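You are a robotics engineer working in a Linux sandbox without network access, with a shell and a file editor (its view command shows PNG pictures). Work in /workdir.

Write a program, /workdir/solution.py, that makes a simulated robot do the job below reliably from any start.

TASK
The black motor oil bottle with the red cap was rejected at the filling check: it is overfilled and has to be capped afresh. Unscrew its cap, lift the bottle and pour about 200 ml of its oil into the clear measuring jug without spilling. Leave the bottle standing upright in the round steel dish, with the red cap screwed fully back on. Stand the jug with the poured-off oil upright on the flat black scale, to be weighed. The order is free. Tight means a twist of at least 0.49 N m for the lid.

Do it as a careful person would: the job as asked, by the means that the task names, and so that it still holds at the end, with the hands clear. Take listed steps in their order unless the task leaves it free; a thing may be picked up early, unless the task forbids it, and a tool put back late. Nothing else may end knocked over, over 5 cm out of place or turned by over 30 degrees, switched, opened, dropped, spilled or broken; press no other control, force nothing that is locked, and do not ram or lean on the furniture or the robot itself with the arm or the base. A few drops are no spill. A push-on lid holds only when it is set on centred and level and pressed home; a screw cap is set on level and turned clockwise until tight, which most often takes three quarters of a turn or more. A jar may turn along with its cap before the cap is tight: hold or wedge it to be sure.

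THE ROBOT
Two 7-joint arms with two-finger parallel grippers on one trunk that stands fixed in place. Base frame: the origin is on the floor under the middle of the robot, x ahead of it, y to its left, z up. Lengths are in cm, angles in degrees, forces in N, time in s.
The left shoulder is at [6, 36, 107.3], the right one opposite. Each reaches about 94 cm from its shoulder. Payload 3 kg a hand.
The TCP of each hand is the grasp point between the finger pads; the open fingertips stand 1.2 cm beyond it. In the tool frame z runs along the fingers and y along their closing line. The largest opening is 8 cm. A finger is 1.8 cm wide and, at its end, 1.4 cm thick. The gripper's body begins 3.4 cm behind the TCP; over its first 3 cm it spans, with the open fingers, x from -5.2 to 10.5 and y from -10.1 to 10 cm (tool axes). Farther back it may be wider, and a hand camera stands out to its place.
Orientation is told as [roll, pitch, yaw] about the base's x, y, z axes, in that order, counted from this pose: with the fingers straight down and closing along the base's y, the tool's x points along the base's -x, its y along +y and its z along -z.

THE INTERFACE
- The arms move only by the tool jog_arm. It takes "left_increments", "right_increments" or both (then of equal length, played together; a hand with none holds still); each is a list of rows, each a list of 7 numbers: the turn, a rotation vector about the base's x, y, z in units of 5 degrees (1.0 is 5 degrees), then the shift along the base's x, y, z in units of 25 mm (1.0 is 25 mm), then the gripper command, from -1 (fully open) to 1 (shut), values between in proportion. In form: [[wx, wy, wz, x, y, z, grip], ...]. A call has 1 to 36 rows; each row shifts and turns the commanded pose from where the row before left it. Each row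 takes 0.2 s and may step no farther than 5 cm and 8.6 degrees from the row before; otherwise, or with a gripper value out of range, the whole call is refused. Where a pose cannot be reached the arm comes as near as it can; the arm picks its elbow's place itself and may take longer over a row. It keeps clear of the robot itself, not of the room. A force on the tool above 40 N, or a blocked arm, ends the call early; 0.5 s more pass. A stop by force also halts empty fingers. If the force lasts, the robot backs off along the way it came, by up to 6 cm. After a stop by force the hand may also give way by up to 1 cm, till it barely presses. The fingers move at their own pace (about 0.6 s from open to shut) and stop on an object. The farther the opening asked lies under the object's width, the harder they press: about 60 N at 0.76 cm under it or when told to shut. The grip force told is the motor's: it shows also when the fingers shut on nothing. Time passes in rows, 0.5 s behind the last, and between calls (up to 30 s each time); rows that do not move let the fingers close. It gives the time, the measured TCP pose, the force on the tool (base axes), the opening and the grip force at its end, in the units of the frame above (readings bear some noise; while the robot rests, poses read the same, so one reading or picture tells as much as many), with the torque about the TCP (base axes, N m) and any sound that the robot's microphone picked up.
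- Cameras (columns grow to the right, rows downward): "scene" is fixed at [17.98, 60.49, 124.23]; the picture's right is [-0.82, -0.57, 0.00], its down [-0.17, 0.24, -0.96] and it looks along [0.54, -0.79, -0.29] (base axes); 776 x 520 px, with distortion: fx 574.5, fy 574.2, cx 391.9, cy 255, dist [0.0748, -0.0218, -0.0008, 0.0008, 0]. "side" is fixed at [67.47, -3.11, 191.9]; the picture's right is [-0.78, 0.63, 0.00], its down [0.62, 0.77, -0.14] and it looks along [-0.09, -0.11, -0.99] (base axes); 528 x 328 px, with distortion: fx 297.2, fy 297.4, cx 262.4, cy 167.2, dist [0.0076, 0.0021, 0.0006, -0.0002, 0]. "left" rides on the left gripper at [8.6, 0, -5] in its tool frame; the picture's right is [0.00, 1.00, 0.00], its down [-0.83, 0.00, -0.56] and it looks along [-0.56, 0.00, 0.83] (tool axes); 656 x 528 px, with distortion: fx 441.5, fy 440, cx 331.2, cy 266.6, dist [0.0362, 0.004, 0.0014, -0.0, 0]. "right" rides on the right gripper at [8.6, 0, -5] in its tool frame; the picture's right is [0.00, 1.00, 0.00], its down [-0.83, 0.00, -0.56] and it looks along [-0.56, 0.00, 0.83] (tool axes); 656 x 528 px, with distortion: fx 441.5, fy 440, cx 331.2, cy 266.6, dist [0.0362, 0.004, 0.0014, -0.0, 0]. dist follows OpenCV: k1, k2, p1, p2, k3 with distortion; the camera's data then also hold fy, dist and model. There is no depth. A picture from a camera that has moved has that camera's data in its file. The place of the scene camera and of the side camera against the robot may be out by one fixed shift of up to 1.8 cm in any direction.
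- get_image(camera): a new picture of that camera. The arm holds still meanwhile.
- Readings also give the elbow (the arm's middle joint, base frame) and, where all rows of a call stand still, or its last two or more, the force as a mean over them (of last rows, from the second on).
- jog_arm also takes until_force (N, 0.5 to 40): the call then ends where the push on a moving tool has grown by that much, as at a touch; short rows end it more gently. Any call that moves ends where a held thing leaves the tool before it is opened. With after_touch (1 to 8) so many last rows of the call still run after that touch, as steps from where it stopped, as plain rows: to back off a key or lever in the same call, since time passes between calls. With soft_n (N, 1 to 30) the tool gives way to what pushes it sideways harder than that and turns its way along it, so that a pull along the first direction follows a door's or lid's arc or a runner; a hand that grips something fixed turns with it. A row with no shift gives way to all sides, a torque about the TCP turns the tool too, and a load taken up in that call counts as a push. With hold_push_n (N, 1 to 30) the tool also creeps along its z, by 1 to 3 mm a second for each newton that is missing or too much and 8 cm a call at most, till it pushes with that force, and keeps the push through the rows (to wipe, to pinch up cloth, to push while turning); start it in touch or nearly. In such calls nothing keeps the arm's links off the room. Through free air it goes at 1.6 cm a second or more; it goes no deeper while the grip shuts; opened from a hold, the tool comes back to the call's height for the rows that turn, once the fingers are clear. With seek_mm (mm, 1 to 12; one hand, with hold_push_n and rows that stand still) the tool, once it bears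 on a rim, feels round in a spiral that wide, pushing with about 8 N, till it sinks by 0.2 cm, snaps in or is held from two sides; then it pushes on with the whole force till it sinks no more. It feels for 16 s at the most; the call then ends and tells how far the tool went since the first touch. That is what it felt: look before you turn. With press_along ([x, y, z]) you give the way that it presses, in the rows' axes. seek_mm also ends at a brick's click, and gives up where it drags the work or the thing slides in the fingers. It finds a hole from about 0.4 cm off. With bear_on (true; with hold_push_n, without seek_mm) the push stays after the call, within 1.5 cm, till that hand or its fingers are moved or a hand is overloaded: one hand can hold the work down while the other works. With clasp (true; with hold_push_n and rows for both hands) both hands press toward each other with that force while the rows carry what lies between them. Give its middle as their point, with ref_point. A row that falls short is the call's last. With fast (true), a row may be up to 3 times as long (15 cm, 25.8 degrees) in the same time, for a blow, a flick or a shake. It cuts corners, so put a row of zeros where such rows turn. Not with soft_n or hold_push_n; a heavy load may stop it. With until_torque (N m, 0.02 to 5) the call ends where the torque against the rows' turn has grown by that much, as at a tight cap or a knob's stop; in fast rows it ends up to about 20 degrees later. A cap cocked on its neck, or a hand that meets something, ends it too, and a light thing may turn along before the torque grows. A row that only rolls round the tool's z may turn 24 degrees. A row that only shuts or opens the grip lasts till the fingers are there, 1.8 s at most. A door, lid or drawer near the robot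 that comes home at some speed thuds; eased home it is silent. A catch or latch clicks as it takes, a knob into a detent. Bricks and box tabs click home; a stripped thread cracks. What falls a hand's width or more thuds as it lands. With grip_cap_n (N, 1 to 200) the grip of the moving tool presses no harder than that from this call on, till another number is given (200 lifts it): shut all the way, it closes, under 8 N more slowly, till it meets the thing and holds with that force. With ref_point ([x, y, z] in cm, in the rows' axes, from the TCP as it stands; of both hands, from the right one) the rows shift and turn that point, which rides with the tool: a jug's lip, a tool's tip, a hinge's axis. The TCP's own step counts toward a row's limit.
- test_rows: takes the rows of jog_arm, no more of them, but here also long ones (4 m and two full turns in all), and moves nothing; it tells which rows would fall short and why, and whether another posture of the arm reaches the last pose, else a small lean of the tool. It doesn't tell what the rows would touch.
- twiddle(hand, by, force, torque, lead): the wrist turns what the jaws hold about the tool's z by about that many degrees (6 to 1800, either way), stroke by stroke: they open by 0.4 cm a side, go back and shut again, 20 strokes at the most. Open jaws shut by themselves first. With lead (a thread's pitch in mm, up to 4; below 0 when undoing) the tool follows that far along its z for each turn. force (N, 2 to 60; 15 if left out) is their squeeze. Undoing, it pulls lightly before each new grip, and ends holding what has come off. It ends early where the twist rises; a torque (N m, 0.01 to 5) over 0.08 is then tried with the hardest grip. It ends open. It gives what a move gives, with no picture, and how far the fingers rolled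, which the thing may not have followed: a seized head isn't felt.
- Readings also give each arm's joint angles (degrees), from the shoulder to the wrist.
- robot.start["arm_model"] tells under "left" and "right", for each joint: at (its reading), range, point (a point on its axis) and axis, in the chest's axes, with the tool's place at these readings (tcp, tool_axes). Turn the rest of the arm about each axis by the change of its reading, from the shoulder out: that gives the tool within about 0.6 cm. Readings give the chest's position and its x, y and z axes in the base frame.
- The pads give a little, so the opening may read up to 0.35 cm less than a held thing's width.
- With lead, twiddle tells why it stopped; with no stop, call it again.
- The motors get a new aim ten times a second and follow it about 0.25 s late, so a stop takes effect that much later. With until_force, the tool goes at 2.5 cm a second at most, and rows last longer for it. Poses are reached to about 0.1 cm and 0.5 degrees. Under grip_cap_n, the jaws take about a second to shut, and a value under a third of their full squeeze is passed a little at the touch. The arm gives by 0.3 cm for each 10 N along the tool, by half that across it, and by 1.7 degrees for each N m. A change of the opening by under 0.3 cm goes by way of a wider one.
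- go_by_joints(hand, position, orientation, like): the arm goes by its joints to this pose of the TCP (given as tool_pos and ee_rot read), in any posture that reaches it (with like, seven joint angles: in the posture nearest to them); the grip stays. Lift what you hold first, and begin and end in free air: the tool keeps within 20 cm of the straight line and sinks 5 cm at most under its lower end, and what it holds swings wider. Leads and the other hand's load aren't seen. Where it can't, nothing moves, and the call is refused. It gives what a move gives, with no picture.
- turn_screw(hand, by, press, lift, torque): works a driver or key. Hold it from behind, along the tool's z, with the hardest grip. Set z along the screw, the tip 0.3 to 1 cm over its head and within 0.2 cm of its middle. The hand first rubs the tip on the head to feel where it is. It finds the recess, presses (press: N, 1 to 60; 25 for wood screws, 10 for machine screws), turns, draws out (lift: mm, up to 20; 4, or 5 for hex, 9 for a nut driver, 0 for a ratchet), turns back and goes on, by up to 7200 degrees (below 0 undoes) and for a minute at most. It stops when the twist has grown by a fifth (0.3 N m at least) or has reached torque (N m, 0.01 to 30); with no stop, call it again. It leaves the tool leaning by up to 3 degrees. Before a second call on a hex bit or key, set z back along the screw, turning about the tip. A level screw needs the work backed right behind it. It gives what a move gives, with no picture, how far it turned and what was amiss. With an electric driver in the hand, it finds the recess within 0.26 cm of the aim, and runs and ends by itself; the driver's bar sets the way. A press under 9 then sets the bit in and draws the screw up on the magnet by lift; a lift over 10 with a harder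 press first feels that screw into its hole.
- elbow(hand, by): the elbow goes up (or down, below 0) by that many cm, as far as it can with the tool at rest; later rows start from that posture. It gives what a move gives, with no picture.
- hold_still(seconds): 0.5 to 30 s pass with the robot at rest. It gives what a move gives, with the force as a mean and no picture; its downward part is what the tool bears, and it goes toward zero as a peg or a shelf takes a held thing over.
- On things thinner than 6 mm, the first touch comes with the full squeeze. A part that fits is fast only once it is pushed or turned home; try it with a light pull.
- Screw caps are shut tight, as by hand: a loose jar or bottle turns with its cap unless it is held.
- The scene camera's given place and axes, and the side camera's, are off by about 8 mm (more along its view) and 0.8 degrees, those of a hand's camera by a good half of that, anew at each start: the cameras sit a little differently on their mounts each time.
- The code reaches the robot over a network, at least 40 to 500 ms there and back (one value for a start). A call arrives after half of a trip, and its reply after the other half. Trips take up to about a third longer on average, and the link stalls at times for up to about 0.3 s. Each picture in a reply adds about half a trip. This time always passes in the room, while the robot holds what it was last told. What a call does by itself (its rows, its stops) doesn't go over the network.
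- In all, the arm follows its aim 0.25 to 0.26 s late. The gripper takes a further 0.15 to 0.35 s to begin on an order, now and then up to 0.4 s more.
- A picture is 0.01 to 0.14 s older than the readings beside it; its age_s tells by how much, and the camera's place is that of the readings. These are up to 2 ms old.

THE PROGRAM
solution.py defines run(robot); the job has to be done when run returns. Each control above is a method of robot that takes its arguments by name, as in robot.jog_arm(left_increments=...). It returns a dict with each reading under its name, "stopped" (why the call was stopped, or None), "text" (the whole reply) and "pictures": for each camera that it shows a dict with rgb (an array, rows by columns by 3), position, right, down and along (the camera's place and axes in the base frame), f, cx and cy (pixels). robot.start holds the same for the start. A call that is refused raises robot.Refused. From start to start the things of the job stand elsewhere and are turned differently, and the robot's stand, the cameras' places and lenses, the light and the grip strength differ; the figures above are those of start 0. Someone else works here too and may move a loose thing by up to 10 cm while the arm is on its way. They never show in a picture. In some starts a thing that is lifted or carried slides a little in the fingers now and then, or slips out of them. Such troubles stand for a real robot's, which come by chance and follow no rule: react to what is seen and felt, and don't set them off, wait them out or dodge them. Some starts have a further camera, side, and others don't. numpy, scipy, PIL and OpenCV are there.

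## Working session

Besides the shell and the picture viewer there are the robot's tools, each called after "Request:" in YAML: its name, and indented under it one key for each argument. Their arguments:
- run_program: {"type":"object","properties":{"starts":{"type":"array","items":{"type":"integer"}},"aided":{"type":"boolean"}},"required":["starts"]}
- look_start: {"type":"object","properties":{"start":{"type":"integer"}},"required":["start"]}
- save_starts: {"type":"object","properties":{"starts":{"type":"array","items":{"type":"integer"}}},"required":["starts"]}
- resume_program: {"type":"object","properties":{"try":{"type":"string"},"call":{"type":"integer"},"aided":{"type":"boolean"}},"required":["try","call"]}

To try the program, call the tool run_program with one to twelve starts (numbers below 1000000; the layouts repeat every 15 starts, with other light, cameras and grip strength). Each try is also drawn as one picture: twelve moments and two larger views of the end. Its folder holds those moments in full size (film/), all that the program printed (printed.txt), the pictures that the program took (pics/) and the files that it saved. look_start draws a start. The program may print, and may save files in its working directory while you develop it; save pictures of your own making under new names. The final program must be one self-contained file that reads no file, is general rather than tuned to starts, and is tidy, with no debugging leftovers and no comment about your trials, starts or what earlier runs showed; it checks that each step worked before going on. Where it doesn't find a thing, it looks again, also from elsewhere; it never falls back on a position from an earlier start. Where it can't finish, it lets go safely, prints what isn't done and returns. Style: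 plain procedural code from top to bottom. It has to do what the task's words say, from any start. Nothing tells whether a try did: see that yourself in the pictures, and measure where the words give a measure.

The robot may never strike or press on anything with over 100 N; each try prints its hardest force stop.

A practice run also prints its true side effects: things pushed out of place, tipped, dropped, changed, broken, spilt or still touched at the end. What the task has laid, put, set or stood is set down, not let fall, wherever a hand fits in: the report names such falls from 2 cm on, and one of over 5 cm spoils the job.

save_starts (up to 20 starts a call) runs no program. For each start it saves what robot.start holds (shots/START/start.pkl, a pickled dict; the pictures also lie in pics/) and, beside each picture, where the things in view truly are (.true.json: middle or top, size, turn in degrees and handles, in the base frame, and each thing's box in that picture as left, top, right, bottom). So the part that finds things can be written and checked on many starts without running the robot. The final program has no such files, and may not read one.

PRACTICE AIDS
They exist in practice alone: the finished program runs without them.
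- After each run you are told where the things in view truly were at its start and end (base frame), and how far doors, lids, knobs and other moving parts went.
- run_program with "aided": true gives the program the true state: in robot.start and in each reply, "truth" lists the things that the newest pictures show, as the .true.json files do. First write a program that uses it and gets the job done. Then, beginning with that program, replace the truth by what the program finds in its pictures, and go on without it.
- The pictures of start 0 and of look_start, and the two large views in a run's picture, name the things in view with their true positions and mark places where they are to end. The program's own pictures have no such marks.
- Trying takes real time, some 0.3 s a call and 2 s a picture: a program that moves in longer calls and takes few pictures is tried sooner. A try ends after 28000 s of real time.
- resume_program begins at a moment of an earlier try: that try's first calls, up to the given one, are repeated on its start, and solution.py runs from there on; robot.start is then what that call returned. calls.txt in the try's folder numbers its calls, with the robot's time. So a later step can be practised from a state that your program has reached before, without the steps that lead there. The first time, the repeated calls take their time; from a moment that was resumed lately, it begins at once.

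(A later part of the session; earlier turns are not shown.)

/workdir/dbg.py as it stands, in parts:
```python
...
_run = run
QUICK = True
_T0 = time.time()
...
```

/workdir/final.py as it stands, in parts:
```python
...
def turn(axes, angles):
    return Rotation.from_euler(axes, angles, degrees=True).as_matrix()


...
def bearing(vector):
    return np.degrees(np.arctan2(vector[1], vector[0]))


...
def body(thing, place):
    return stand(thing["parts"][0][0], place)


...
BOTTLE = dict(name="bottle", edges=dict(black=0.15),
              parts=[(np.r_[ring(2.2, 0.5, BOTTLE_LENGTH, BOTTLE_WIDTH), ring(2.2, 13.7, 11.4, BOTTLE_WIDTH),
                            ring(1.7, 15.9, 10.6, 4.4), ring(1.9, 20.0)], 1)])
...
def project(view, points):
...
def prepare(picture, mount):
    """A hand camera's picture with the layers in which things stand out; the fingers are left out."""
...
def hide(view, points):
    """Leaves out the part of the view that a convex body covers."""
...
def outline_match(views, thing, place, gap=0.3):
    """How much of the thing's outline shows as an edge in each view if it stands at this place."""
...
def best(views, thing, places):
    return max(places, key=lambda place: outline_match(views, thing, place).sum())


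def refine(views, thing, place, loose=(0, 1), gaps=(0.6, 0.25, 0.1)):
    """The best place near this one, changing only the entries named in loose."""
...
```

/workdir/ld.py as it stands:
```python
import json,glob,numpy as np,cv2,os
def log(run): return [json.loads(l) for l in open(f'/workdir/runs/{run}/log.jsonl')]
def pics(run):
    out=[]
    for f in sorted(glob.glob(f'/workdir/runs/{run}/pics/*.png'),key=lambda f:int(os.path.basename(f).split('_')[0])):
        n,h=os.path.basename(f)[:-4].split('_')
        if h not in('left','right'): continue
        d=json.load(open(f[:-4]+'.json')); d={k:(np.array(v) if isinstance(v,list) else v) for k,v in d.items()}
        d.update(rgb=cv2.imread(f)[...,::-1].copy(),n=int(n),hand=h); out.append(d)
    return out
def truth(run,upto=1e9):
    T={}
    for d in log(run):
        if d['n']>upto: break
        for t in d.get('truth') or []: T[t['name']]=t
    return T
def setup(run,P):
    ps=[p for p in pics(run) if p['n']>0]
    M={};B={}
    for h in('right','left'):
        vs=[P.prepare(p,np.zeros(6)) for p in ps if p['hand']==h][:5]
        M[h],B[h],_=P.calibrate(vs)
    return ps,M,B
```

```bash
cd /workdir; sed -i 's/^QUICK = True/QUICK = False/' dbg.py
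for s in 55 56 57 58 59 60 61 62 63 64 65 66; do echo == $s; grep -E "MOVED|TROUBLE|SOUND|SHORT|tight|40 N|above" runs/019_start$s/notes.txt | grep -v "MOVED lid left.*\[ *-\?0\.[0-3]" | cut -c1-165 | head -14; done
```

```text
== 55
      [78 t167] MOVED lid right [-12.54 -39.89  -2.69] yaw 113.0 tilt 0 [-1.58  0.05  0.09]
      [80 t171] MOVED lid right [-29.04 -39.87  -2.68] yaw 113.0 tilt 0 [-16.5    0.02   0.  ]
      [81 t176] MOVED lid right [-59.45  -8.4  -38.05] yaw 113.0 tilt 0 [-30.41  31.47 -35.37]
      [92 t199] MOVED lid right [-55.8    0.29 -37.88] yaw 113.0 tilt 0 [3.65 8.7  0.17]
      [97 t208] MOVED motor oil bottle right [ 0.39 -0.01  3.06] yaw -26.0 tilt 71 [-0.53 -0.02  0.66]
      [97 t208] MOVED lid right [-59.2   10.54 -37.92] yaw 113.0 tilt 0 [-3.4  10.24 -0.03]
      [98 t214] MOVED lid right [-28.88 -40.17  -3.02] yaw 113.0 tilt 0 [ 30.32 -50.71  34.89]
      [99 t221] MOVED lid right [-13.01 -40.25  -3.02] yaw 113.0 tilt 0 [15.87 -0.08  0.  ]
      [100 t224] MOVED lid right [-11.59 -40.27  -3.07] yaw 113.0 tilt 0 [ 1.42 -0.02 -0.05]
      [106 t231] MOVED motor oil bottle right [0.05 0.09 2.48] yaw -1.0 tilt 0 [-0.34  0.09 -0.58]
      [110 t238] MOVED motor oil bottle right [0.3  0.03 5.35] yaw -1.0 tilt 0 [ 0.25 -0.06  2.87]
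      [110 t238] MOVED lid right [-11.43 -40.29   0.05] yaw 113.0 tilt 0 [ 0.16 -0.02  3.12]
t333 tight  [238.9   71.48   4.62 103.6   10.     0.64   0.7    0.71] 
      [180 t351] MOVED motor oil bottle right [ 1.1  -0.07  5.53] yaw -1.0 tilt 0 [-0.03 -0.06  2.95]
== 56
   [61 t129] stop twiddle the force on the tool passed its limit at 40 N (the readings are from after the stop); the commanded pose is now the measured one
      [109 t277] MOVED motor oil bottle right [ 1.03 -0.03  5.81] yaw -1.0 tilt 0 [ 0.09 -0.03  2.99]
      [125 t304] MOVED lid right [-10.62 -54.53  -3.17] yaw -89.0 tilt 0 [ 0.22 -0.11 -1.11]
t386 tight  [238.4   72.06   4.76 103.73  13.     0.65   0.7    0.76] 
      [177 t406] MOVED motor oil bottle right [0.91 0.07 5.53] yaw 0.0 tilt 0 [-0.04  0.03  2.92]
      [177 t406] MOVED lid right [11.41  0.1   5.51] yaw 180.0 tilt 0 [-0.03  0.03  2.89]
      [215 t476] MOVED motor oil bottle left [-0.18 -0.21 13.67] yaw 0.0 tilt 0 [-0.07 -0.28  2.92]
      [238 t513] MOVED measuring jug world [ 66.7 -40.   87.3] yaw 94.0 tilt 1 [-0.1  0.5  0.1]
      [253 t544] MOVED measuring jug right [-1.31 -4.51  9.59] yaw 146.0 tilt 0 [ 0.16 -0.03  3.11]
== 57
      [61 t113] MOVED motor oil bottle right [0.83 0.06 5.44] yaw -2.0 tilt 0 [0.05 0.01 2.88]
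      [61 t113] MOVED lid right [11.22  0.09  5.52] yaw -2.0 tilt 0 [ 0.05 -0.01  3.02]
      [76 t135] MOVED motor oil bottle world [74.4  5.8 92.9] yaw 8.0 tilt 0 [ 0.8 -0.3  0. ]
      [76 t135] MOVED lid world [ 74.4   5.8 103.3] yaw 8.0 tilt 0 [ 0.8 -0.3  0. ]
      [89 t188] MOVED motor oil bottle right [0.99 0.34 3.48] yaw 14.0 tilt 0 [ 0.13 -0.17  0.34]
      [106 t240] MOVED lid right [-12.2  -20.18   7.45] yaw -83.0 tilt 0 [-1.31 -0.05  0.06]
      [108 t246] MOVED lid right [-28.85 -20.18   7.53] yaw -83.0 tilt 0 [-16.66  -0.     0.08]
      [109 t251] MOVED lid right [-39.09   5.66 -15.72] yaw -83.0 tilt 0 [-10.24  25.84 -23.25]
      [114 t263] MOVED lid right [-35.33  13.25 -15.68] yaw -83.0 tilt 0 [3.76 7.59 0.04]
      [115 t265] MOVED lid right [-31.99   8.04 -15.68] yaw -83.0 tilt 0 [ 3.34 -5.21 -0.  ]
      [125 t287] MOVED lid right [-35.46  18.58 -15.63] yaw -83.0 tilt 0 [-3.46 10.54  0.05]
      [126 t293] MOVED lid right [-29.04 -20.67  -0.28] yaw -83.0 tilt 0 [  6.42 -39.25  15.35]
      [127 t300] MOVED lid right [-13.07 -20.88  -0.07] yaw -83.0 tilt 0 [15.97 -0.22  0.21]
      [128 t304] MOVED lid right [-10.86 -20.85  -0.17] yaw -83.0 tilt 0 [ 2.21  0.04 -0.09]
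== 58
      [86 t180] MOVED lid right [-28.95 -44.05  -3.33] yaw 89.0 tilt 0 [-18.21  -0.08  -0.04]
      [87 t184] MOVED lid right [-60.48  -9.46 -31.66] yaw 89.0 tilt 0 [-31.53  34.6  -28.33]
      [98 t207] MOVED lid right [-56.4    0.04 -32.21] yaw 89.0 tilt 0 [ 4.08  9.5  -0.55]
      [103 t215] MOVED lid right [-59.75   9.4  -32.32] yaw 89.0 tilt 0 [-3.35  9.36 -0.11]
      [104 t221] MOVED lid right [-29.2  -44.21  -3.17] yaw 89.0 tilt 0 [ 30.55 -53.6   29.15]
      [114 t243] MOVED motor oil bottle right [ 1.3  -0.05  5.7 ] yaw 0.0 tilt 0 [ 0.09 -0.08  3.09]
t335 tight  [237.4   71.6    4.71 103.9   11.     0.62   0.71   0.73] 
      [181 t353] MOVED motor oil bottle right [0.97 0.06 5.51] yaw 0.0 tilt 0 [-0.1   0.06  2.92]
      [181 t353] MOVED lid right [11.47  0.04  5.58] yaw -2.0 tilt 0 [-0.11  0.07  2.95]
      [219 t411] MOVED motor oil bottle left [ 0.07  0.1  13.32] yaw 0.0 tilt 0 [-0.    0.08  2.65]
      [257 t464] MOVED measuring jug right [-1.37 -4.46  9.37] yaw 149.0 tilt 0 [-0.04 -0.01  3.15]
== 59
      [61 t95] MOVED motor oil bottle right [1.09 0.1  5.85] yaw -1.0 tilt 0 [0.15 0.07 3.13]
      [61 t95] MOVED lid right [11.49  0.12  5.88] yaw -1.0 tilt 0 [0.15 0.08 3.11]
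      [106 t210] MOVED lid right [-12.61 -42.26  -2.95] yaw -91.0 tilt 0 [-1.57  0.08  0.04]
      [108 t214] MOVED lid right [-29.15 -42.25  -3.16] yaw -91.0 tilt 0 [-16.54   0.    -0.21]
      [109 t220] MOVED motor oil bottle right [ 0.51 -0.02  2.89] yaw -39.0 tilt 55 [-0.39 -0.05  0.25]
      [109 t220] MOVED lid right [-58.81  -7.88 -55.96] yaw -91.0 tilt 0 [-29.67  34.37 -52.8 ]
      [120 t243] MOVED lid right [-54.15   0.98 -56.32] yaw -91.0 tilt 0 [ 4.66  8.86 -0.36]
      [125 t253] MOVED lid right [-57.6   11.08 -56.41] yaw -91.0 tilt 0 [-3.45 10.1  -0.08]
      [126 t259] MOVED lid right [-29.07 -42.5   -2.12] yaw -91.0 tilt 0 [ 28.53 -53.58  54.28]
      [127 t266] MOVED lid right [-13.07 -42.66  -2.06] yaw -91.0 tilt 0 [16.   -0.17  0.07]
      [128 t269] MOVED lid right [-11.49 -42.61  -2.2 ] yaw -91.0 tilt 0 [ 1.58  0.05 -0.14]
      [132 t274] MOVED motor oil bottle right [0.3  0.11 2.51] yaw 0.0 tilt 0 [-0.22  0.13 -0.39]
      [135 t280] MOVED lid right [-11.1  -42.66  -1.96] yaw -91.0 tilt 0 [ 0.38 -0.05  0.24]
      [136 t282] MOVED motor oil bottle right [0.51 0.1  5.36] yaw 0.0 tilt 0 [ 0.22 -0.    2.85]
== 60
      [61 t94] MOVED motor oil bottle right [ 1.19 -0.07  5.64] yaw 0.0 tilt 0 [ 0.18 -0.03  3.14]
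      [61 t94] MOVED lid right [11.59 -0.11  5.62] yaw 0.0 tilt 0 [ 0.18 -0.07  3.17]
      [106 t209] MOVED lid right [-12.51 -40.19  -1.82] yaw -90.0 tilt 0 [-1.53  0.07  0.02]
      [108 t214] MOVED lid right [-28.74 -40.31  -1.87] yaw -90.0 tilt 0 [-16.23  -0.12  -0.05]
      [109 t219] MOVED lid right [-55.83  -5.81 -45.05] yaw -90.0 tilt 0 [-27.1   34.5  -43.18]
      [120 t242] MOVED lid right [-50.95   1.45 -45.48] yaw -90.0 tilt 0 [ 4.89  7.26 -0.43]
      [125 t251] MOVED lid right [-54.23  11.73 -45.48] yaw -90.0 tilt 0 [-3.28 10.28  0.  ]
      [126 t257] MOVED lid right [-28.93 -40.56  -2.11] yaw -90.0 tilt 0 [ 25.3  -52.3   43.37]
      [127 t264] MOVED lid right [-13.22 -40.42  -2.13] yaw -90.0 tilt 0 [15.71  0.14 -0.02]
      [128 t268] MOVED lid right [-10.86 -40.44  -2.18] yaw -90.0 tilt 0 [ 2.36 -0.02 -0.06]
      [136 t280] MOVED motor oil bottle right [ 1.11 -0.04  5.62] yaw 0.0 tilt 0 [0.15 0.   3.  ]
      [136 t280] MOVED lid right [-10.72 -40.54   0.78] yaw -90.0 tilt 0 [ 0.13 -0.09  2.96]
t372 tight  [238.9   70.68   0.03 103.49  13.     0.65   0.71   0.81] 
      [203 t392] MOVED motor oil bottle right [ 1.24 -0.02  5.64] yaw -1.0 tilt 0 [ 0.13 -0.04  3.01]
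== 61
      [78 t177] MOVED lid right [-12.67 -41.2   -4.68] yaw -90.0 tilt 0 [-1.68  0.07 -0.03]
      [80 t182] MOVED lid right [-29.01 -41.16  -4.78] yaw -90.0 tilt 0 [-16.34   0.05  -0.1 ]
      [81 t187] MOVED lid right [-65.57 -13.77 -44.97] yaw -90.0 tilt 0 [-36.57  27.39 -40.19]
      [92 t213] MOVED lid right [-62.72  -2.11 -45.03] yaw -90.0 tilt 0 [ 2.85 11.66 -0.06]
      [97 t222] MOVED lid right [-66.04   8.15 -45.08] yaw -90.0 tilt 0 [-3.32 10.26 -0.05]
      [98 t228] MOVED lid right [-29.22 -41.66  -3.13] yaw -90.0 tilt 0 [ 36.82 -49.81  41.95]
      [108 t252] MOVED motor oil bottle right [0.99 0.01 5.61] yaw 1.0 tilt 0 [0.17 0.07 3.01]
      [108 t252] MOVED lid right [-10.75 -41.8   -0.36] yaw -90.0 tilt 0 [18.47 -0.14  2.77]
t346 tight  [240.1   71.71   9.61 104.02  11.     0.69   0.68   0.74] 
      [173 t365] MOVED motor oil bottle right [0.86 0.05 5.46] yaw 1.0 tilt 0 [-0.03  0.07  2.99]
      [173 t365] MOVED lid right [11.36  0.04  5.55] yaw -178.0 tilt 0 [-0.06  0.07  2.98]
      [211 t426] MOVED motor oil bottle left [-0.15 -0.08 13.44] yaw 1.0 tilt 0 [-0.1  -0.09  2.72]
      [249 t486] MOVED measuring jug right [-1.43 -5.21  9.28] yaw 125.0 tilt 0 [-0.2  -0.31  3.15]
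== 62
      [80 t171] MOVED lid right [-29.08 -46.11  -3.14] yaw -90.0 tilt 0 [-18.1    0.21  -0.3 ]
      [81 t176] MOVED lid right [-62.68 -11.08 -45.39] yaw -90.0 tilt 0 [-33.6   35.03 -42.26]
      [93 t203] MOVED lid right [-59.    -1.01 -45.54] yaw -90.0 tilt 0 [ 3.68 10.07 -0.15]
      [97 t209] MOVED lid right [-62.6    9.29 -45.48] yaw -90.0 tilt 0 [-3.6  10.3   0.06]
      [98 t215] MOVED lid right [-29.34 -46.28  -3.09] yaw -90.0 tilt 0 [ 33.26 -55.57  42.39]
      [108 t236] MOVED motor oil bottle right [ 0.85 -0.11  5.61] yaw -1.0 tilt 0 [ 0.13 -0.09  3.08]
t328 tight  [239.3   71.63   4.46 104.13  10.     0.66   0.7    0.7 ] 
      [174 t345] MOVED motor oil bottle right [0.79 0.04 5.62] yaw 0.0 tilt 0 [0.01 0.05 3.02]
      [174 t345] MOVED lid right [11.29  0.03  5.69] yaw 179.0 tilt 0 [-0.02  0.07  3.  ]
      [212 t403] MOVED motor oil bottle left [ 0.05  0.01 13.71] yaw 0.0 tilt 0 [-0.04 -0.    2.72]
      [235 t432] MOVED measuring jug world [ 70.2 -32.9  87.3] yaw 125.0 tilt 1 [-0.1  0.3  0.1]
      [250 t457] MOVED measuring jug right [-1.22 -4.6   9.46] yaw 149.0 tilt 0 [ 0.14 -0.2   3.12]
== 63
      [83 t191] MOVED lid right [-59.62  -8.85 -23.45] yaw -90.0 tilt 0 [-48.73  41.41 -19.99]
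      [86 t195] MOVED lid right [-58.83   3.62 -23.48] yaw -90.0 tilt 0 [ 0.79 12.47 -0.03]
      [108 t245] MOVED motor oil bottle right [1.1  0.13 5.57] yaw 0.0 tilt 0 [0.1  0.12 2.94]
      [124 t269] MOVED lid right [-10.97 -50.87  -3.21] yaw -90.0 tilt 0 [ 47.86 -54.49  20.27]
t346 tight  [238.9   71.82   4.33 103.77  13.     0.65   0.71   0.71] 
      [177 t364] MOVED motor oil bottle right [ 1.09 -0.06  5.55] yaw 1.0 tilt 0 [ 0.07 -0.07  3.  ]
      [177 t364] MOVED lid right [11.59 -0.1   5.63] yaw 178.0 tilt 0 [ 0.08 -0.03  2.96]
      [215 t426] MOVED motor oil bottle left [ 0.26  0.06 13.24] yaw 0.0 tilt 0 [0.15 0.02 2.75]
      [253 t484] MOVED measuring jug right [ 1.16 -6.13  9.24] yaw -35.0 tilt 0 [ 0.1  -0.24  3.1 ]
== 64
   [32] SHORT ['left hand out of reach, approached as far as the arm can: row 12 (row 12: the arm is stretched; short by 0.7 cm and 4.0 degrees)']
      [61 t108] MOVED motor oil bottle right [1.16 0.   5.82] yaw 0.0 tilt 0 [0.05 0.03 3.11]
      [61 t108] MOVED lid right [11.56  0.01  5.84] yaw 0.0 tilt 0 [0.05 0.03 3.19]
      [111 t250] MOVED lid right [-60.79  -9.57 -20.87] yaw -89.0 tilt 0 [-49.92  41.09 -22.82]
      [114 t255] MOVED motor oil bottle right [0.68 0.03 2.85] yaw -17.0 tilt 68 [-0.4   0.05  0.28]
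      [114 t255] MOVED lid right [-59.77   3.39 -21.65] yaw -89.0 tilt 0 [ 1.03 12.96 -0.77]
      [134 t304] MOVED motor oil bottle right [ 0.72 -0.03  2.52] yaw 0.0 tilt 0 [ 0.04 -0.06 -0.32]
      [138 t312] MOVED motor oil bottle right [0.92 0.08 5.44] yaw 0.0 tilt 0 [0.21 0.11 2.92]
      [154 t338] MOVED lid right [-10.8  -50.62   0.95] yaw -89.0 tilt 0 [ 48.97 -54.02  22.6 ]
   [177] SOUND None ['heard: thud']
      [177 t382] MOVED lid left [ 2.41  2.19 26.01] yaw -78.0 tilt 0 [ 2.42  2.21 25.51]
t382 TROUBLE the cap has slipped out of the fingers  [] 
      [183 t392] MOVED lid left [ 2.41  2.18 28.93] yaw -78.0 tilt 0 [ 0.   -0.01  2.92]
      [192 t407] MOVED motor oil bottle right [0.99 0.03 5.38] yaw 0.0 tilt 0 [-0.04  0.08  2.95]
== 65
      [108 t234] MOVED motor oil bottle right [1.   0.1  5.88] yaw -1.0 tilt 0 [0.1  0.08 3.13]
      [124 t258] MOVED lid right [-10.95 -62.68  -4.07] yaw 114.0 tilt 0 [-0.02 -0.27 -1.74]
t328 tight  [239.4   71.87   4.62 103.75  13.     0.64   0.68   0.73] 
      [175 t346] MOVED motor oil bottle right [ 0.79 -0.02  5.63] yaw -1.0 tilt 0 [-0.01  0.01  3.07]
      [175 t346] MOVED lid right [11.29 -0.01  5.7 ] yaw 23.0 tilt 0 [-0.   -0.06  3.07]
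      [213 t408] MOVED motor oil bottle left [-0.08  0.02 13.67] yaw 0.0 tilt 0 [-0.09  0.08  2.77]
      [251 t464] MOVED measuring jug right [-1.55 -4.54  9.55] yaw 147.0 tilt 0 [-0.15 -0.04  3.12]
== 66
      [61 t110] MOVED motor oil bottle right [1.05 0.12 5.69] yaw 0.0 tilt 0 [0.04 0.12 3.06]
      [61 t110] MOVED lid right [11.45  0.12  5.69] yaw 0.0 tilt 0 [0.04 0.15 3.07]
      [106 t234] MOVED lid right [-12.35 -39.1    0.19] yaw -90.0 tilt 0 [-1.46  0.02  0.18]
      [108 t240] MOVED lid right [-28.89 -39.16  -0.07] yaw -90.0 tilt 0 [-16.54  -0.06  -0.26]
      [109 t244] MOVED lid right [-57.7   -7.53 -28.37] yaw -90.0 tilt 0 [-28.81  31.63 -28.3 ]
      [114 t256] MOVED lid right [-56.84   4.82 -27.76] yaw -90.0 tilt 0 [ 0.86 12.35  0.61]
      [115 t258] MOVED lid right [-53.75   0.84 -28.07] yaw -90.0 tilt 0 [ 3.09 -3.98 -0.31]
      [116 t259] MOVED lid right [-53.84   1.17 -28.09] yaw -90.0 tilt 0 [-0.09  0.33 -0.02]
      [125 t280] MOVED lid right [-57.14  11.11 -28.14] yaw -90.0 tilt 0 [-3.29  9.94 -0.05]
      [126 t286] MOVED lid right [-29.1  -39.26  -0.16] yaw -90.0 tilt 0 [ 28.04 -50.37  27.98]
      [127 t293] MOVED lid right [-12.97 -39.53   0.28] yaw -90.0 tilt 0 [16.13 -0.27  0.43]
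      [128 t296] MOVED lid right [-10.82 -39.36   0.2 ] yaw -90.0 tilt 0 [ 2.15  0.17 -0.08]
      [136 t310] MOVED motor oil bottle right [1.02 0.05 5.46] yaw 0.0 tilt 0 [0.18 0.03 2.97]
      [136 t310] MOVED lid right [-10.67 -39.39   3.24] yaw -90.0 tilt 0 [ 0.14 -0.03  3.04]
```

```bash
cd /workdir; f() { grep -v "lid right\|ease \|true " runs/019_start$1/notes.txt | awk -v a=$2 -v b=$3 '{ if (match($0,/t[0-9]+/)) { t=substr($0,RSTART+1,RLENGTH-1)+0 } if (t>=a && t<=b) print }' | cut -c1-150; }
echo == 57; f 57 95 200; echo == 56; f 56 100 175;  echo == 59; f 59 470 520; echo == 60; f 60 465 515; echo == 55; f 55 380 440; echo == 66; f 66 540 610; echo == 64; grep "40 N" runs/019_start64/notes.txt | cut -c1-150
```

```text
== 57
   [53 t99] stop jog_arm stopped in row 11 (right hand): the force on the tool changed by as much as was asked; the commanded pose now lies on the row
      [61 t113] MOVED motor oil bottle right [0.83 0.06 5.44] yaw -2.0 tilt 0 [0.05 0.01 2.88]
t121 find_bottle cap [73.64  6.1  81.99  0.  ] [0.99 0.91]
t121 bottle bottle [73.64  6.1  81.99 20.41] [0.14 0.02]
t126 confirm cap [ 0.1  -0.09  0.    0.  ] [0.91 0.91]
t132 confirm cap [ 0.09 -0.09  0.    0.  ] [0.9 0.9]
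      [76 t135] MOVED motor oil bottle world [74.4  5.8 92.9] yaw 8.0 tilt 0 [ 0.8 -0.3  0. ]
      [76 t135] MOVED lid world [ 74.4   5.8 103.3] yaw 8.0 tilt 0 [ 0.8 -0.3  0. ]
t142 sight cap [74.45  5.8  82.04 20.41] [0.68 0.76]
t147 confirm cap [-0.12  0.09  0.    0.  ] [0.6  0.59]
   [89 t188] stop twiddle it has come off its thread and is still held
      [89 t188] MOVED motor oil bottle right [0.99 0.34 3.48] yaw 14.0 tilt 0 [ 0.13 -0.17  0.34]
== 56
t100 confirm cap [-0.03  0.01  0.    0.  ] [0.62 0.61]
   [61 t129] stop twiddle the force on the tool passed its limit at 40 N (the readings are from after the stop); the commanded pose is now the measure
   [62 t147] stop twiddle it has come off its thread and is still held
      [62 t147] MOVED lid left [0.16 0.06 0.17] yaw 81.0 tilt 1 [ 0.25  0.5  -0.06]
== 59
t470 find jug [ 66.73 -45.64  80.16 343.62] [0.63]
t474 find jug [ 66.73 -45.67  80.16 322.52] [0.54]
      [262 t478] MOVED measuring jug world [ 66.4 -38.9  87.2] yaw 151.0 tilt 0 [1.2 5.9 0. ]
      [263 t478] MOVED measuring jug world [ 67.1 -35.2  87.2] yaw 151.0 tilt 0 [0.7 3.7 0. ]
t479 confirm jug [-0.11  0.6   0.    0.  ] [-0.02  0.35]
t479 TROUBLE the jug is not seen where it should be  [] 
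t496 find scale [69.98 -0.49 80.04  0.04] [0.61]
t502 find jug [ 68.45 -36.26  80.16 297.31] [0.46]
t506 find jug [ 68.69 -35.99  80.16 328.93] [0.56]
t511 confirm jug [-0.15 -0.17  0.    0.  ] [0.31 0.33]
== 60
t466 find jug [ 70.77 -37.92  80.06 259.21] [0.81]
t470 find jug [ 70.66 -37.92  80.06 257.72] [0.86]
      [259 t473] MOVED measuring jug world [ 70.  -41.8  87.2] yaw -102.0 tilt 0 [-0.4 -2.4  0. ]
      [260 t474] MOVED measuring jug world [ 68.8 -48.5  87.2] yaw -102.0 tilt 0 [-1.2 -6.7  0. ]
t475 confirm jug [-0.77  1.64  0.    0.  ] [0.04 0.12]
t475 TROUBLE the jug is not seen where it should be  [] 
t490 find scale [69.97 -0.49 79.97 -0.23] [0.56]
t496 find jug [ 69.12 -47.03  80.06 259.36] [0.84]
t500 find jug [ 69.07 -47.03  80.06 257.99] [0.85]
t505 confirm jug [-0.04  0.08  0.    0.  ] [0.37 0.41]
== 55
      [203 t386] MOVED motor oil bottle left [ 0.2  -0.69 14.57] yaw 6.0 tilt 0 [ 0.28 -0.68  3.66]
      [203 t386] MOVED lid left [ 0.19 -0.67  4.07] yaw 14.0 tilt 0 [ 0.28 -0.66  3.66]
t386 TROUBLE the bottle has slipped out of the fingers  [] 
      [209 t396] MOVED motor oil bottle left [ 0.19 -0.72 17.47] yaw 6.0 tilt 0 [-0.01 -0.03  2.9 ]
      [209 t396] MOVED lid left [ 0.17 -0.7   6.97] yaw 14.0 tilt 0 [-0.01 -0.03  2.9 ]
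t407 find dish [72.66 23.76 80.09  0.  ] [0.6]
t413 find_bottle cap [70.87  4.85 81.94  0.  ] [0.99 0.91]
t413 bottle bottle [70.87  4.85 81.94  7.22] [0.38 0.23]
t418 confirm cap [0.02 0.11 0.   0.  ] [0.64 0.62]
t430 confirm dish [-0.3   0.41  0.    0.  ] [0.35 0.35]
   [239 t436] stop jog_arm stopped in row 15 (left hand): the force on the tool changed by as much as was asked; the commanded pose now lies on the ro
== 66
      [275 t553] MOVED measuring jug right [ 0.11 -5.33 12.83] yaw 86.0 tilt 0 [-0.15  0.    2.96]
t564 find scale [75.    4.73 80.17  1.27] [0.42]
t571 find jug [ 73.12 -26.95  80.17  87.51] [0.88]
t576 find jug [ 73.03 -26.92  80.17  85.7 ] [0.91]
t581 confirm jug [0.16 0.21 0.   0.  ] [0.42 0.39]
t601 confirm scale [ 0.07 -0.1   0.    0.  ] [0.31 0.34]
   [303 t605] stop jog_arm stopped in row 11 (right hand): the force on the tool changed by as much as was asked; the commanded pose now lies on the r
t608 jug down  [0.06] 
== 64
   [300 t608] stop jog_arm stopped in row 1 (left hand): the force on the tool passed its limit at 40 N (the readings are from after the stop); the co
```

```bash
cd /workdir; f() { grep -v "lid right\|true " runs/019_start$1/notes.txt | awk -v a=$2 -v b=$3 '{ if (match($0,/t[0-9]+/)) { t=substr($0,RSTART+1,RLENGTH-1)+0 } if (t>=a && t<=b) print }' | cut -c1-150; }
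f 64 380 640; cat sh.py; python - <<'EOF'
import ld
for d in ld.log('019_start64'):
    if 293<=d['n']<=305 and 'left_tool_pos' in d:
        print(d['n'],d['call'],d['args'],d['left_tool_pos'],d['left_ee_rot'],d['left_contact_force'],d['left_opening'])
for d in ld.log('019_start56'):
    if 58<=d['n']<=63 and 'left_tool_pos' in d:
        print(d['n'],d['call'],d['args'],d['left_tool_pos'],d['left_ee_rot'],d['left_contact_force'],d['left_opening'],d['right_contact_force'],d['extra'])
EOF
grep -h "^t[0-9]* bottle bottle" runs/019_start*/notes.txt runs/018_start*/notes.txt | awk '{print}' | sed 's/.*bottle bottle//' | tr -d '[]' | awk '{printf "%s:%s/%s  ", $4, $5, $6} END {print ""}'
```

```text
   [177 t382] stop jog_arm stopped in row 10 (left hand): the held thing left the tool; the commanded pose is now the measured one
   [177] SOUND None ['heard: thud']
      [177 t382] MOVED lid left [ 2.41  2.19 26.01] yaw -78.0 tilt 0 [ 2.42  2.21 25.51]
t382 TROUBLE the cap has slipped out of the fingers  [] 
t388 ease  [-0.1  -0.11  0.02] 
      [183 t392] MOVED lid left [ 2.41  2.18 28.93] yaw -78.0 tilt 0 [ 0.   -0.01  2.92]
t403 ease  [-0.05  0.01 -0.06] 
      [192 t407] MOVED motor oil bottle right [0.99 0.03 5.38] yaw 0.0 tilt 0 [-0.04  0.08  2.95]
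t425 find_bottle cap [79.94  0.98 81.43 -0.87] [0.26 0.02]
t425 find_bottle bottle's mouth [71.69  2.09 81.93 -0.87] [0.93 0.95]
t425 bottle bottle [71.69  2.09 81.93 -1.41] [0.52 0.38]
t439 confirm bottle's mouth [0.03 0.01 0.   0.  ] [0.95 0.95]
t444 confirm bottle's mouth [0.03 0.01 0.   0.  ] [0.96 0.96]
t457 flat  [71.45 47.61 81.24  0.  ] [0.98 0.92]
t457 side  [ 71.04  48.21  82.14 -58.48] [0.7  0.73]
t457 hollow  [0.13 0.19] [-5.76 -6.27]
t470 sight bottle's mouth [71.8   1.93 81.9  -1.41] [0.63 0.9 ]
t478 confirm cap [ 0.09 -0.03  0.    0.  ] [0.95 0.95]
   [242 t509] stop jog_arm stopped in row 18 (left hand): the force on the tool changed by as much as was asked; the commanded pose now lies on the ro
t509 touch  [-0.04  0.09  0.44] 
   [243 t516] stop jog_arm stopped in row 31 (left hand): the torque grew by the amount asked; the commanded pose is now the measured one
t528 tight  [239.8   71.72   1.99 103.71  13.     0.65   0.71   0.71] 
t535 ease  [ 0.05 -0.08  0.02] 
      [260 t538] MOVED lid left [ 0.02 -0.05  3.32] yaw 173.0 tilt 0 [-0.05 -0.03  2.92]
t545 ease  [ 0.07  0.11 -0.03] 
      [266 t549] MOVED motor oil bottle right [ 0.9  -0.06  5.91] yaw 0.0 tilt 0 [0.16 0.03 2.9 ]
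t566 find dish [74.73 31.81 80.14  0.  ] [0.8]
t574 find_bottle cap [71.76  2.03 81.88 -1.41] [0.98 0.89]
t574 bottle bottle [71.76  2.03 81.88 -1.06] [0.44 0.28]
t579 confirm cap [-0.04 -0.06  0.    0.  ] [0.61 0.62]
t594 confirm dish [0.18 0.17 0.   0.  ] [0.33 0.34]
   [294 t600] stop jog_arm stopped in row 16 (left hand): the force on the tool changed by as much as was asked; the commanded pose now lies on the ro
t606 dish down  [-0.09] 
   [300 t608] stop jog_arm stopped in row 1 (left hand): the force on the tool passed its limit at 40 N (the readings are from after the stop); the co
t612 ease  [-0.05 -0.13  0.02] 
      [304 t616] MOVED motor oil bottle left [-0.15 -0.01 13.73] yaw 0.0 tilt 0 [ 0.01 -0.    3.07]
      [304 t616] MOVED lid left [-0.15 -0.01  3.23] yaw 173.0 tilt 0 [ 0.01 -0.    2.97]
t624 find_bottle cap [74.64 31.82 81.58 -1.06] [0.97 0.9 ]
t624 bottle bottle [74.64 31.82 81.58 -0.76] [0.58 0.4 ]
t628 find scale [74.88 -0.39 80.14 -0.18] [0.63]
t635 find jug [ 72.22 -19.75  80.08 259.52] [0.76]
t640 find jug [ 72.2  -19.74  80.08 258.28] [0.67]
import ld,sys,numpy as np
run,h,a,b=sys.argv[1],sys.argv[2],int(sys.argv[3]),int(sys.argv[4]); names=sys.argv[5:] or ['motor oil bottle']
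for d in ld.log(run):
    if a<=d['n']<=b and 'time_s' in d:
        T={t['name']:t for t in d.get('truth') or []}
        print(d['n'],d['call'][:4],d['time_s'],d[h+'_tool_pos'],'F',d.get(h+'_mean force') or d[h+'_contact_force'],d[h+'_opening'],d[h+'_grasp_force'],*[(T[n]['centre'],T[n]['yaw'],T[n]['tilt']) for n in names if n in T],(d['stopped'] or '')[:90],[e for e in d['extra'] if 'heard' in e] or '')
293 jog_arm {'left_increments': 3, 'until_force': 4} [74.71, 31.86, 105.82] [0.0, 0.0, -90.9] [-0.4, -0.4, -8.5] 3.8
294 jog_arm {'left_increments': 28, 'until_force': 4.800000000000001} [74.66, 31.86, 103.23] [-0.1, 0.0, -91.0] [-0.1, -0.2, -8.3] 3.8
295 hold_still {'seconds': 0.5} [74.65, 31.92, 103.24] [0.0, 0.0, -91.0] [0.5, 0.0, -8.2] 3.8
296 jog_arm {'left_increments': 1} [74.68, 31.92, 103.22] [0.0, 0.0, -91.0] [0.3, -0.8, -6.9] 3.8
297 hold_still {'seconds': 0.5} [74.67, 31.92, 103.22] [0.0, 0.0, -91.0] [-0.4, -0.1, -6.7] 3.8
298 jog_arm {'left_increments': 1} [74.68, 31.92, 103.22] [0.0, 0.0, -90.9] [0.2, 0.1, -2.1] 3.8
299 hold_still {'seconds': 0.5} [74.68, 31.92, 103.21] [0.0, 0.0, -90.9] [0.1, 0.5, 2.3] 3.8
300 jog_arm {'left_increments': 1} [74.7, 31.9, 103.31] [0.0, 0.0, -91.0] [-0.3, -0.1, 0.0] 4.43
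301 jog_arm {'left_increments': 1} [74.7, 31.88, 103.29] [0.0, 0.0, -91.0] [0.2, -0.5, 0.0] 5.25
302 hold_still {'seconds': 2} [74.7, 31.89, 103.29] [0.0, 0.0, -91.0] [-0.4, -0.1, 0.9] 5.25
303 jog_arm {'left_increments': 1} [74.7, 31.88, 103.29] [0.0, 0.0, -91.0] [-0.4, 0.4, 0.0] 6.82
304 jog_arm {'left_increments': 6, 'until_force': 4} [74.71, 31.95, 106.23] [0.0, 0.0, -91.0] [0.1, -0.3, -0.7] 6.82
305 jog_arm {'left_increments': 3} [74.71, 31.8, 110.39] [-0.1, 0.0, -91.0] [0.9, -0.2, -0.9] 6.82
59 jog_arm {'left_increments': 6, 'until_force': 4} [72.11, 5.12, 103.71] [0.1, 0.0, 0.0] [0.0, 1.2, 0.7] 7.99 [-0.2, 0.5, 1.1] []
60 jog_arm {'left_increments': 1} [72.13, 5.09, 103.62] [-0.2, 0.3, -0.4] [0.5, -3.2, -1.5] 3.79 [-1.0, 2.0, 1.2] []
61 twiddle {'hand': 'left', 'by': -540, 'force': 40, 'torque': 2, 'lead': -3} [71.95, 4.89, 103.93] [-0.1, -0.1, 79.6] [-0.1, 0.6, 0.5] 5.26 [2.0, -1.0, -0.3] ['stops so far: 1, the hardest at 40 N', 'fingers rolled: -260.0', 'strokes: 2']
62 twiddle {'hand': 'left', 'by': -540, 'force': 40, 'torque': 2, 'lead': -3} [72.19, 5.05, 104.57] [0.2, -0.1, 79.6] [0.2, 0.0, 0.4] 3.81 [0.6, -0.2, -4.8] ['stops so far: 1, the hardest at 40 N', 'fingers rolled: -180.0', 'strokes: 2']
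63 jog_arm {'left_increments': 6, 'until_force': 8} [72.16, 5.09, 107.51] [0.3, -0.1, 79.6] [-0.1, 0.2, 0.0] 3.81 [0.0, -0.6, -4.6] ['stops so far: 1, the hardest at 40 N']
0.59:0.39/0.24  -0.7:0.44/0.31  0.54:0.4/0.23  7.22:0.38/0.23  2.74:0.36/0.16  1.25:0.38/0.21  -0.1:0.47/0.28  -0.95:0.4/0.21  0.93:0.52/0.45  2.51:0.23/0.08  20.41:0.14/0.02  0.29:0.26/0.06  -6.35:0.2/0.18  0.69:0.16/0.05  -3.55:0.38/0.28  0.15:0.46/0.32  0.3:0.52/0.38  0.2:0.46/0.3  -0.94:0.42/0.49  1.07:0.42/0.28  -0.56:0.4/0.24  -0.19:0.47/0.28  -0.25:0.39/0.24  -1.2:0.39/0.33  -0.76:0.32/0.2  0.44:0.32/0.17  -0.98:0.41/0.25  0.49:0.3/0.14  -0.47:0.37/0.14  -1.52:0.45/0.31  1.35:0.51/0.38  0.8:0.47/0.32  0.:0.4/0.42  0.91:0.35/0.17  0.8:0.4/0.26  0.7:0.36/0.2  1.94:0.47/0.46  0.07:0.35/0.21  0.4:0.4/0.3  -1.35:0.37/0.22  -0.24:0.51/0.43  -0.67:0.5/0.39  0.43:0.46/0.28  -0.87:0.51/0.37  -1.41:0.52/0.38  -1.06:0.44/0.28  -0.76:0.58/0.4  0.69:0.49/0.36  -0.51:0.59/0.46  -0.83:0.51/0.38  0.53:0.57/0.5  -0.03:0.51/0.37  0.53:0.49/0.28  0.26:0.53/0.35  -0.8:0.49/0.32  -0.03:0.39/0.26  0.76:0.51/0.36  0.99:0.44/0.31  -1.33:0.53/0.37  -0.29:0.45/0.34  -1.2:0.41/0.4  1.2:0.44/0.27  0.2:0.43/0.25  -1.3:0.51/0.3  0.14:0.42/0.22  -1.62:0.38/0.4  0.71:0.41/0.26  0.28:0.47/0.31  -0.85:0.4/0.22  -0.24:0.54/0.28  0.73:0.33/0.15  2.6:0.41/0.24  2.6:0.33/0.15  0.32:0.36/0.16  
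```

```bash
cd /workdir; cat > t18.py <<'EOF'
import ld,numpy as np,sys,pickle,cv2,glob,os
np.set_printoptions(precision=2,suppress=True,linewidth=170)
src=open('final.py').read(); P=type(sys)('P'); exec(src,P.__dict__)
cases=[]
for run in sorted(os.path.basename(r) for r in glob.glob('runs/019_start*')+glob.glob('runs/017_start*')):
    ps,M,B=ld.setup(run,P); L=ld.log(run); G=[d for d in L if d['call']=='get_image']
    assert len(G)==len(ps)
    for k,(a,b) in enumerate(zip(ps,ps[1:])):
        ya,yb=(P.bearing(p['along']) for p in (a,b)); ta=np.degrees(np.arccos(-a['along'][2]))
        if a['hand']==b['hand']=='left' and abs(ya+80)<5 and abs(yb+40)<5 and abs(ta-34)<3:
            t=ld.truth(run,G[k+1]['n'])['motor oil bottle']
            d=[x for x in L if x['n']<G[k]['n'] and 'right_tool_pos' in x][-1]
            cases.append(dict(run=run,n=G[k]['n'],pics=[a,b],M=M['left'],B=B['left'],true=np.r_[t['centre'][:2],t['centre'][2]-11.1+B['left']-80,t['yaw']],right=(np.array(d['right_tool_pos']),P.turn('xyz',d['right_ee_rot'])@P.DOWN)))
pickle.dump(cases,open('v/bottle_cases.pkl','wb')); print(len(cases))
c=[c for c in cases if c['run']=='019_start57'][1]
rows=[]
for p in c['pics']:
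    v=P.prepare(p,c['M'])
    for sh in P.HAND: P.hide(v,sh@c['right'][1].T+c['right'][0])
    im=p['rgb'][...,::-1].copy(); im[v['free']==0]//=2
    cv2.polylines(im,[cv2.convexHull(P.project(v,P.body(P.BOTTLE,c['true'])).astype(np.int32))],True,(0,255,0),1)
    bl=np.clip((v['black']+1.0)*330,0,255).astype(np.uint8)
    rows.append(np.hstack([im,cv2.cvtColor(bl,cv2.COLOR_GRAY2BGR)])[:420])
cv2.imwrite('v/m.png',np.vstack(rows))
EOF
time python t18.py
```

```text
57
real	0m40.192s
user	0m55.055s
sys	0m3.822s
```

View /workdir/v/m.png

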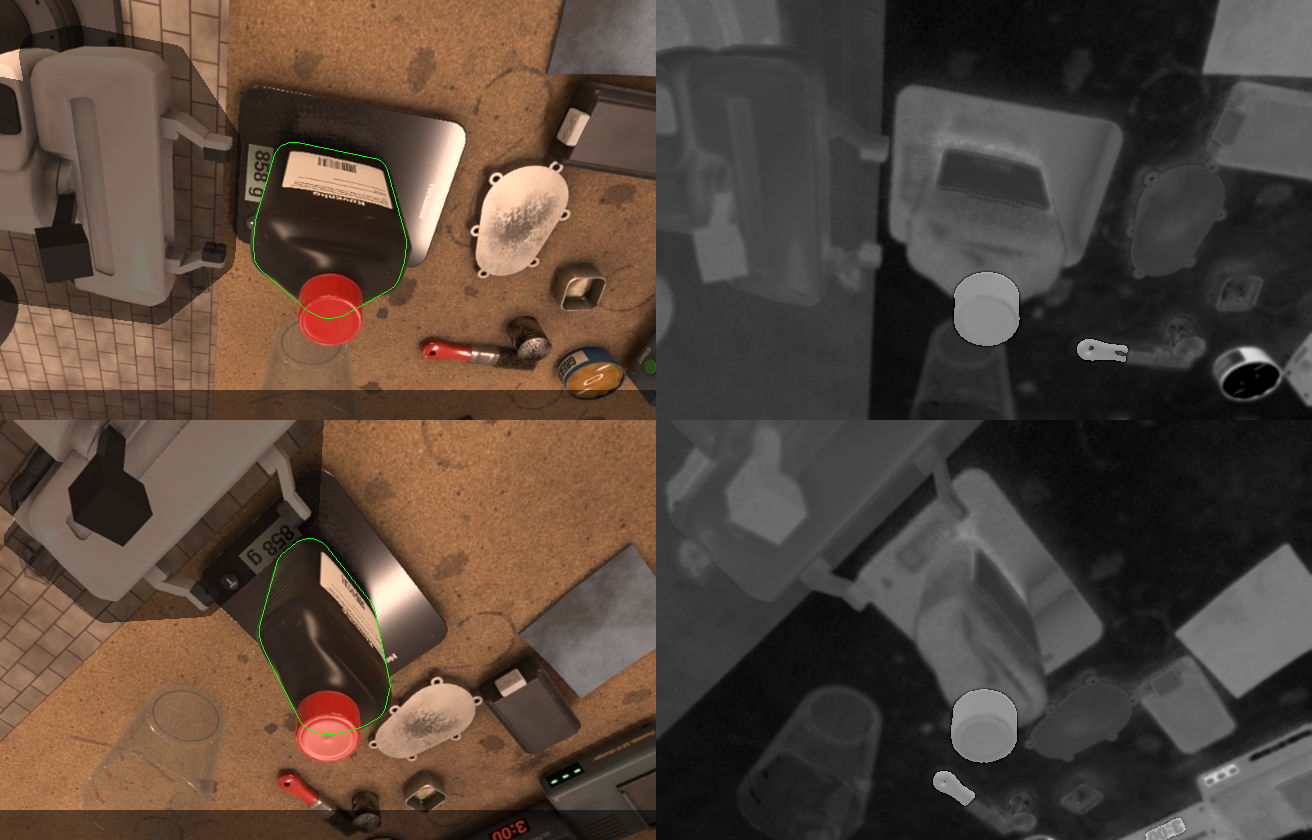

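```bash
cd /workdir; cat > t19.py <<'EOF'
import numpy as np,sys,pickle,cv2
from scipy.optimize import minimize
np.set_printoptions(precision=2,suppress=True,linewidth=170)
src=open('final.py').read(); P=type(sys)('P'); exec(src,P.__dict__)
cases=pickle.load(open('v/bottle_cases.pkl','rb'))
for c in cases:
    c['views']=[P.prepare(p,c['M']) for p in c['pics']]
    for v in c['views']:
        for sh in P.HAND: P.hide(v,sh@c['right'][1].T+c['right'][0])
    fits=[(P.refine(c['views'],t,c['true'],loose=(0,1,2)),t) for t in (P.CAP,P.MOUTH)]
    c['place']=max(fits,key=lambda f:P.outline_match(c['views'],f[1],f[0]).sum())[0]
def label(q): return np.array([[x,q[4],z] for x in q[:2] for z in q[2:4]])
def score(q,gap): 
    t=dict(P.BOTTLE,parts=[(label(q),-1)])
    return np.mean([P.outline_match(c['views'],t,c['place'],gap).mean() for c in cases[::3]])
q=np.array([-4.2,4.2,2,11,2.9])
for gap in (0.8,0.3,0.12):
    q=minimize(lambda q:-score(q,gap),q,method='Nelder-Mead',options=dict(initial_simplex=q+np.vstack([np.zeros(5),gap*np.eye(5)]),xatol=.02,fatol=1e-3)).x
    print(gap,q,score(q,gap))
new=dict(P.BOTTLE,parts=P.BOTTLE['parts']+[(label(q),-1),(label(q)*[1,-1,1],-1)])
for name,t in (('old',P.BOTTLE),('new',new),('one',dict(new,parts=new['parts'][:2]))):
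    E=[];S=[]
    for c in cases:
        p=P.best(c['views'],t,[np.r_[c['place'][:3],y] for y in range(-90,90,5)]); p=P.refine(c['views'],t,p,loose=(3,))
        E.append(p[3]-c['true'][3]); S.append(P.outline_match(c['views'],t,p).mean())
    E=np.array(E); print(name,'sd',E.std(),'mean',E.mean(),'worst',E[np.argsort(-abs(E))[:5]],'score',np.percentile(S,[0,10,50]))
EOF
time python t19.py
```

```text
0.8 [-3.96  3.88  2.95 10.24  2.38] 0.5576184564515164
0.3 [-4.46  4.2   2.54 11.14  2.79] 0.5262741426888266
0.12 [-4.51  4.33  2.24 10.92  2.72] 0.3857381237964881
old sd 3.0332134081800013 mean 0.6787280701754381 worst [19.27  7.46  5.88 -5.24 -3.06] score [0.08 0.21 0.36]
new sd 0.6878331337043045 mean 0.44846491228070173 worst [2.85 2.46 2.25 2.03 1.8 ] score [0.51 0.62 0.9 ]
one sd 0.6520889291574437 mean 0.40635964912280714 worst [2.8  2.35 2.1  1.95 1.69] score [0.51 0.61 0.91]
real	0m15.864s
user	0m15.240s
sys	0m0.579s
```

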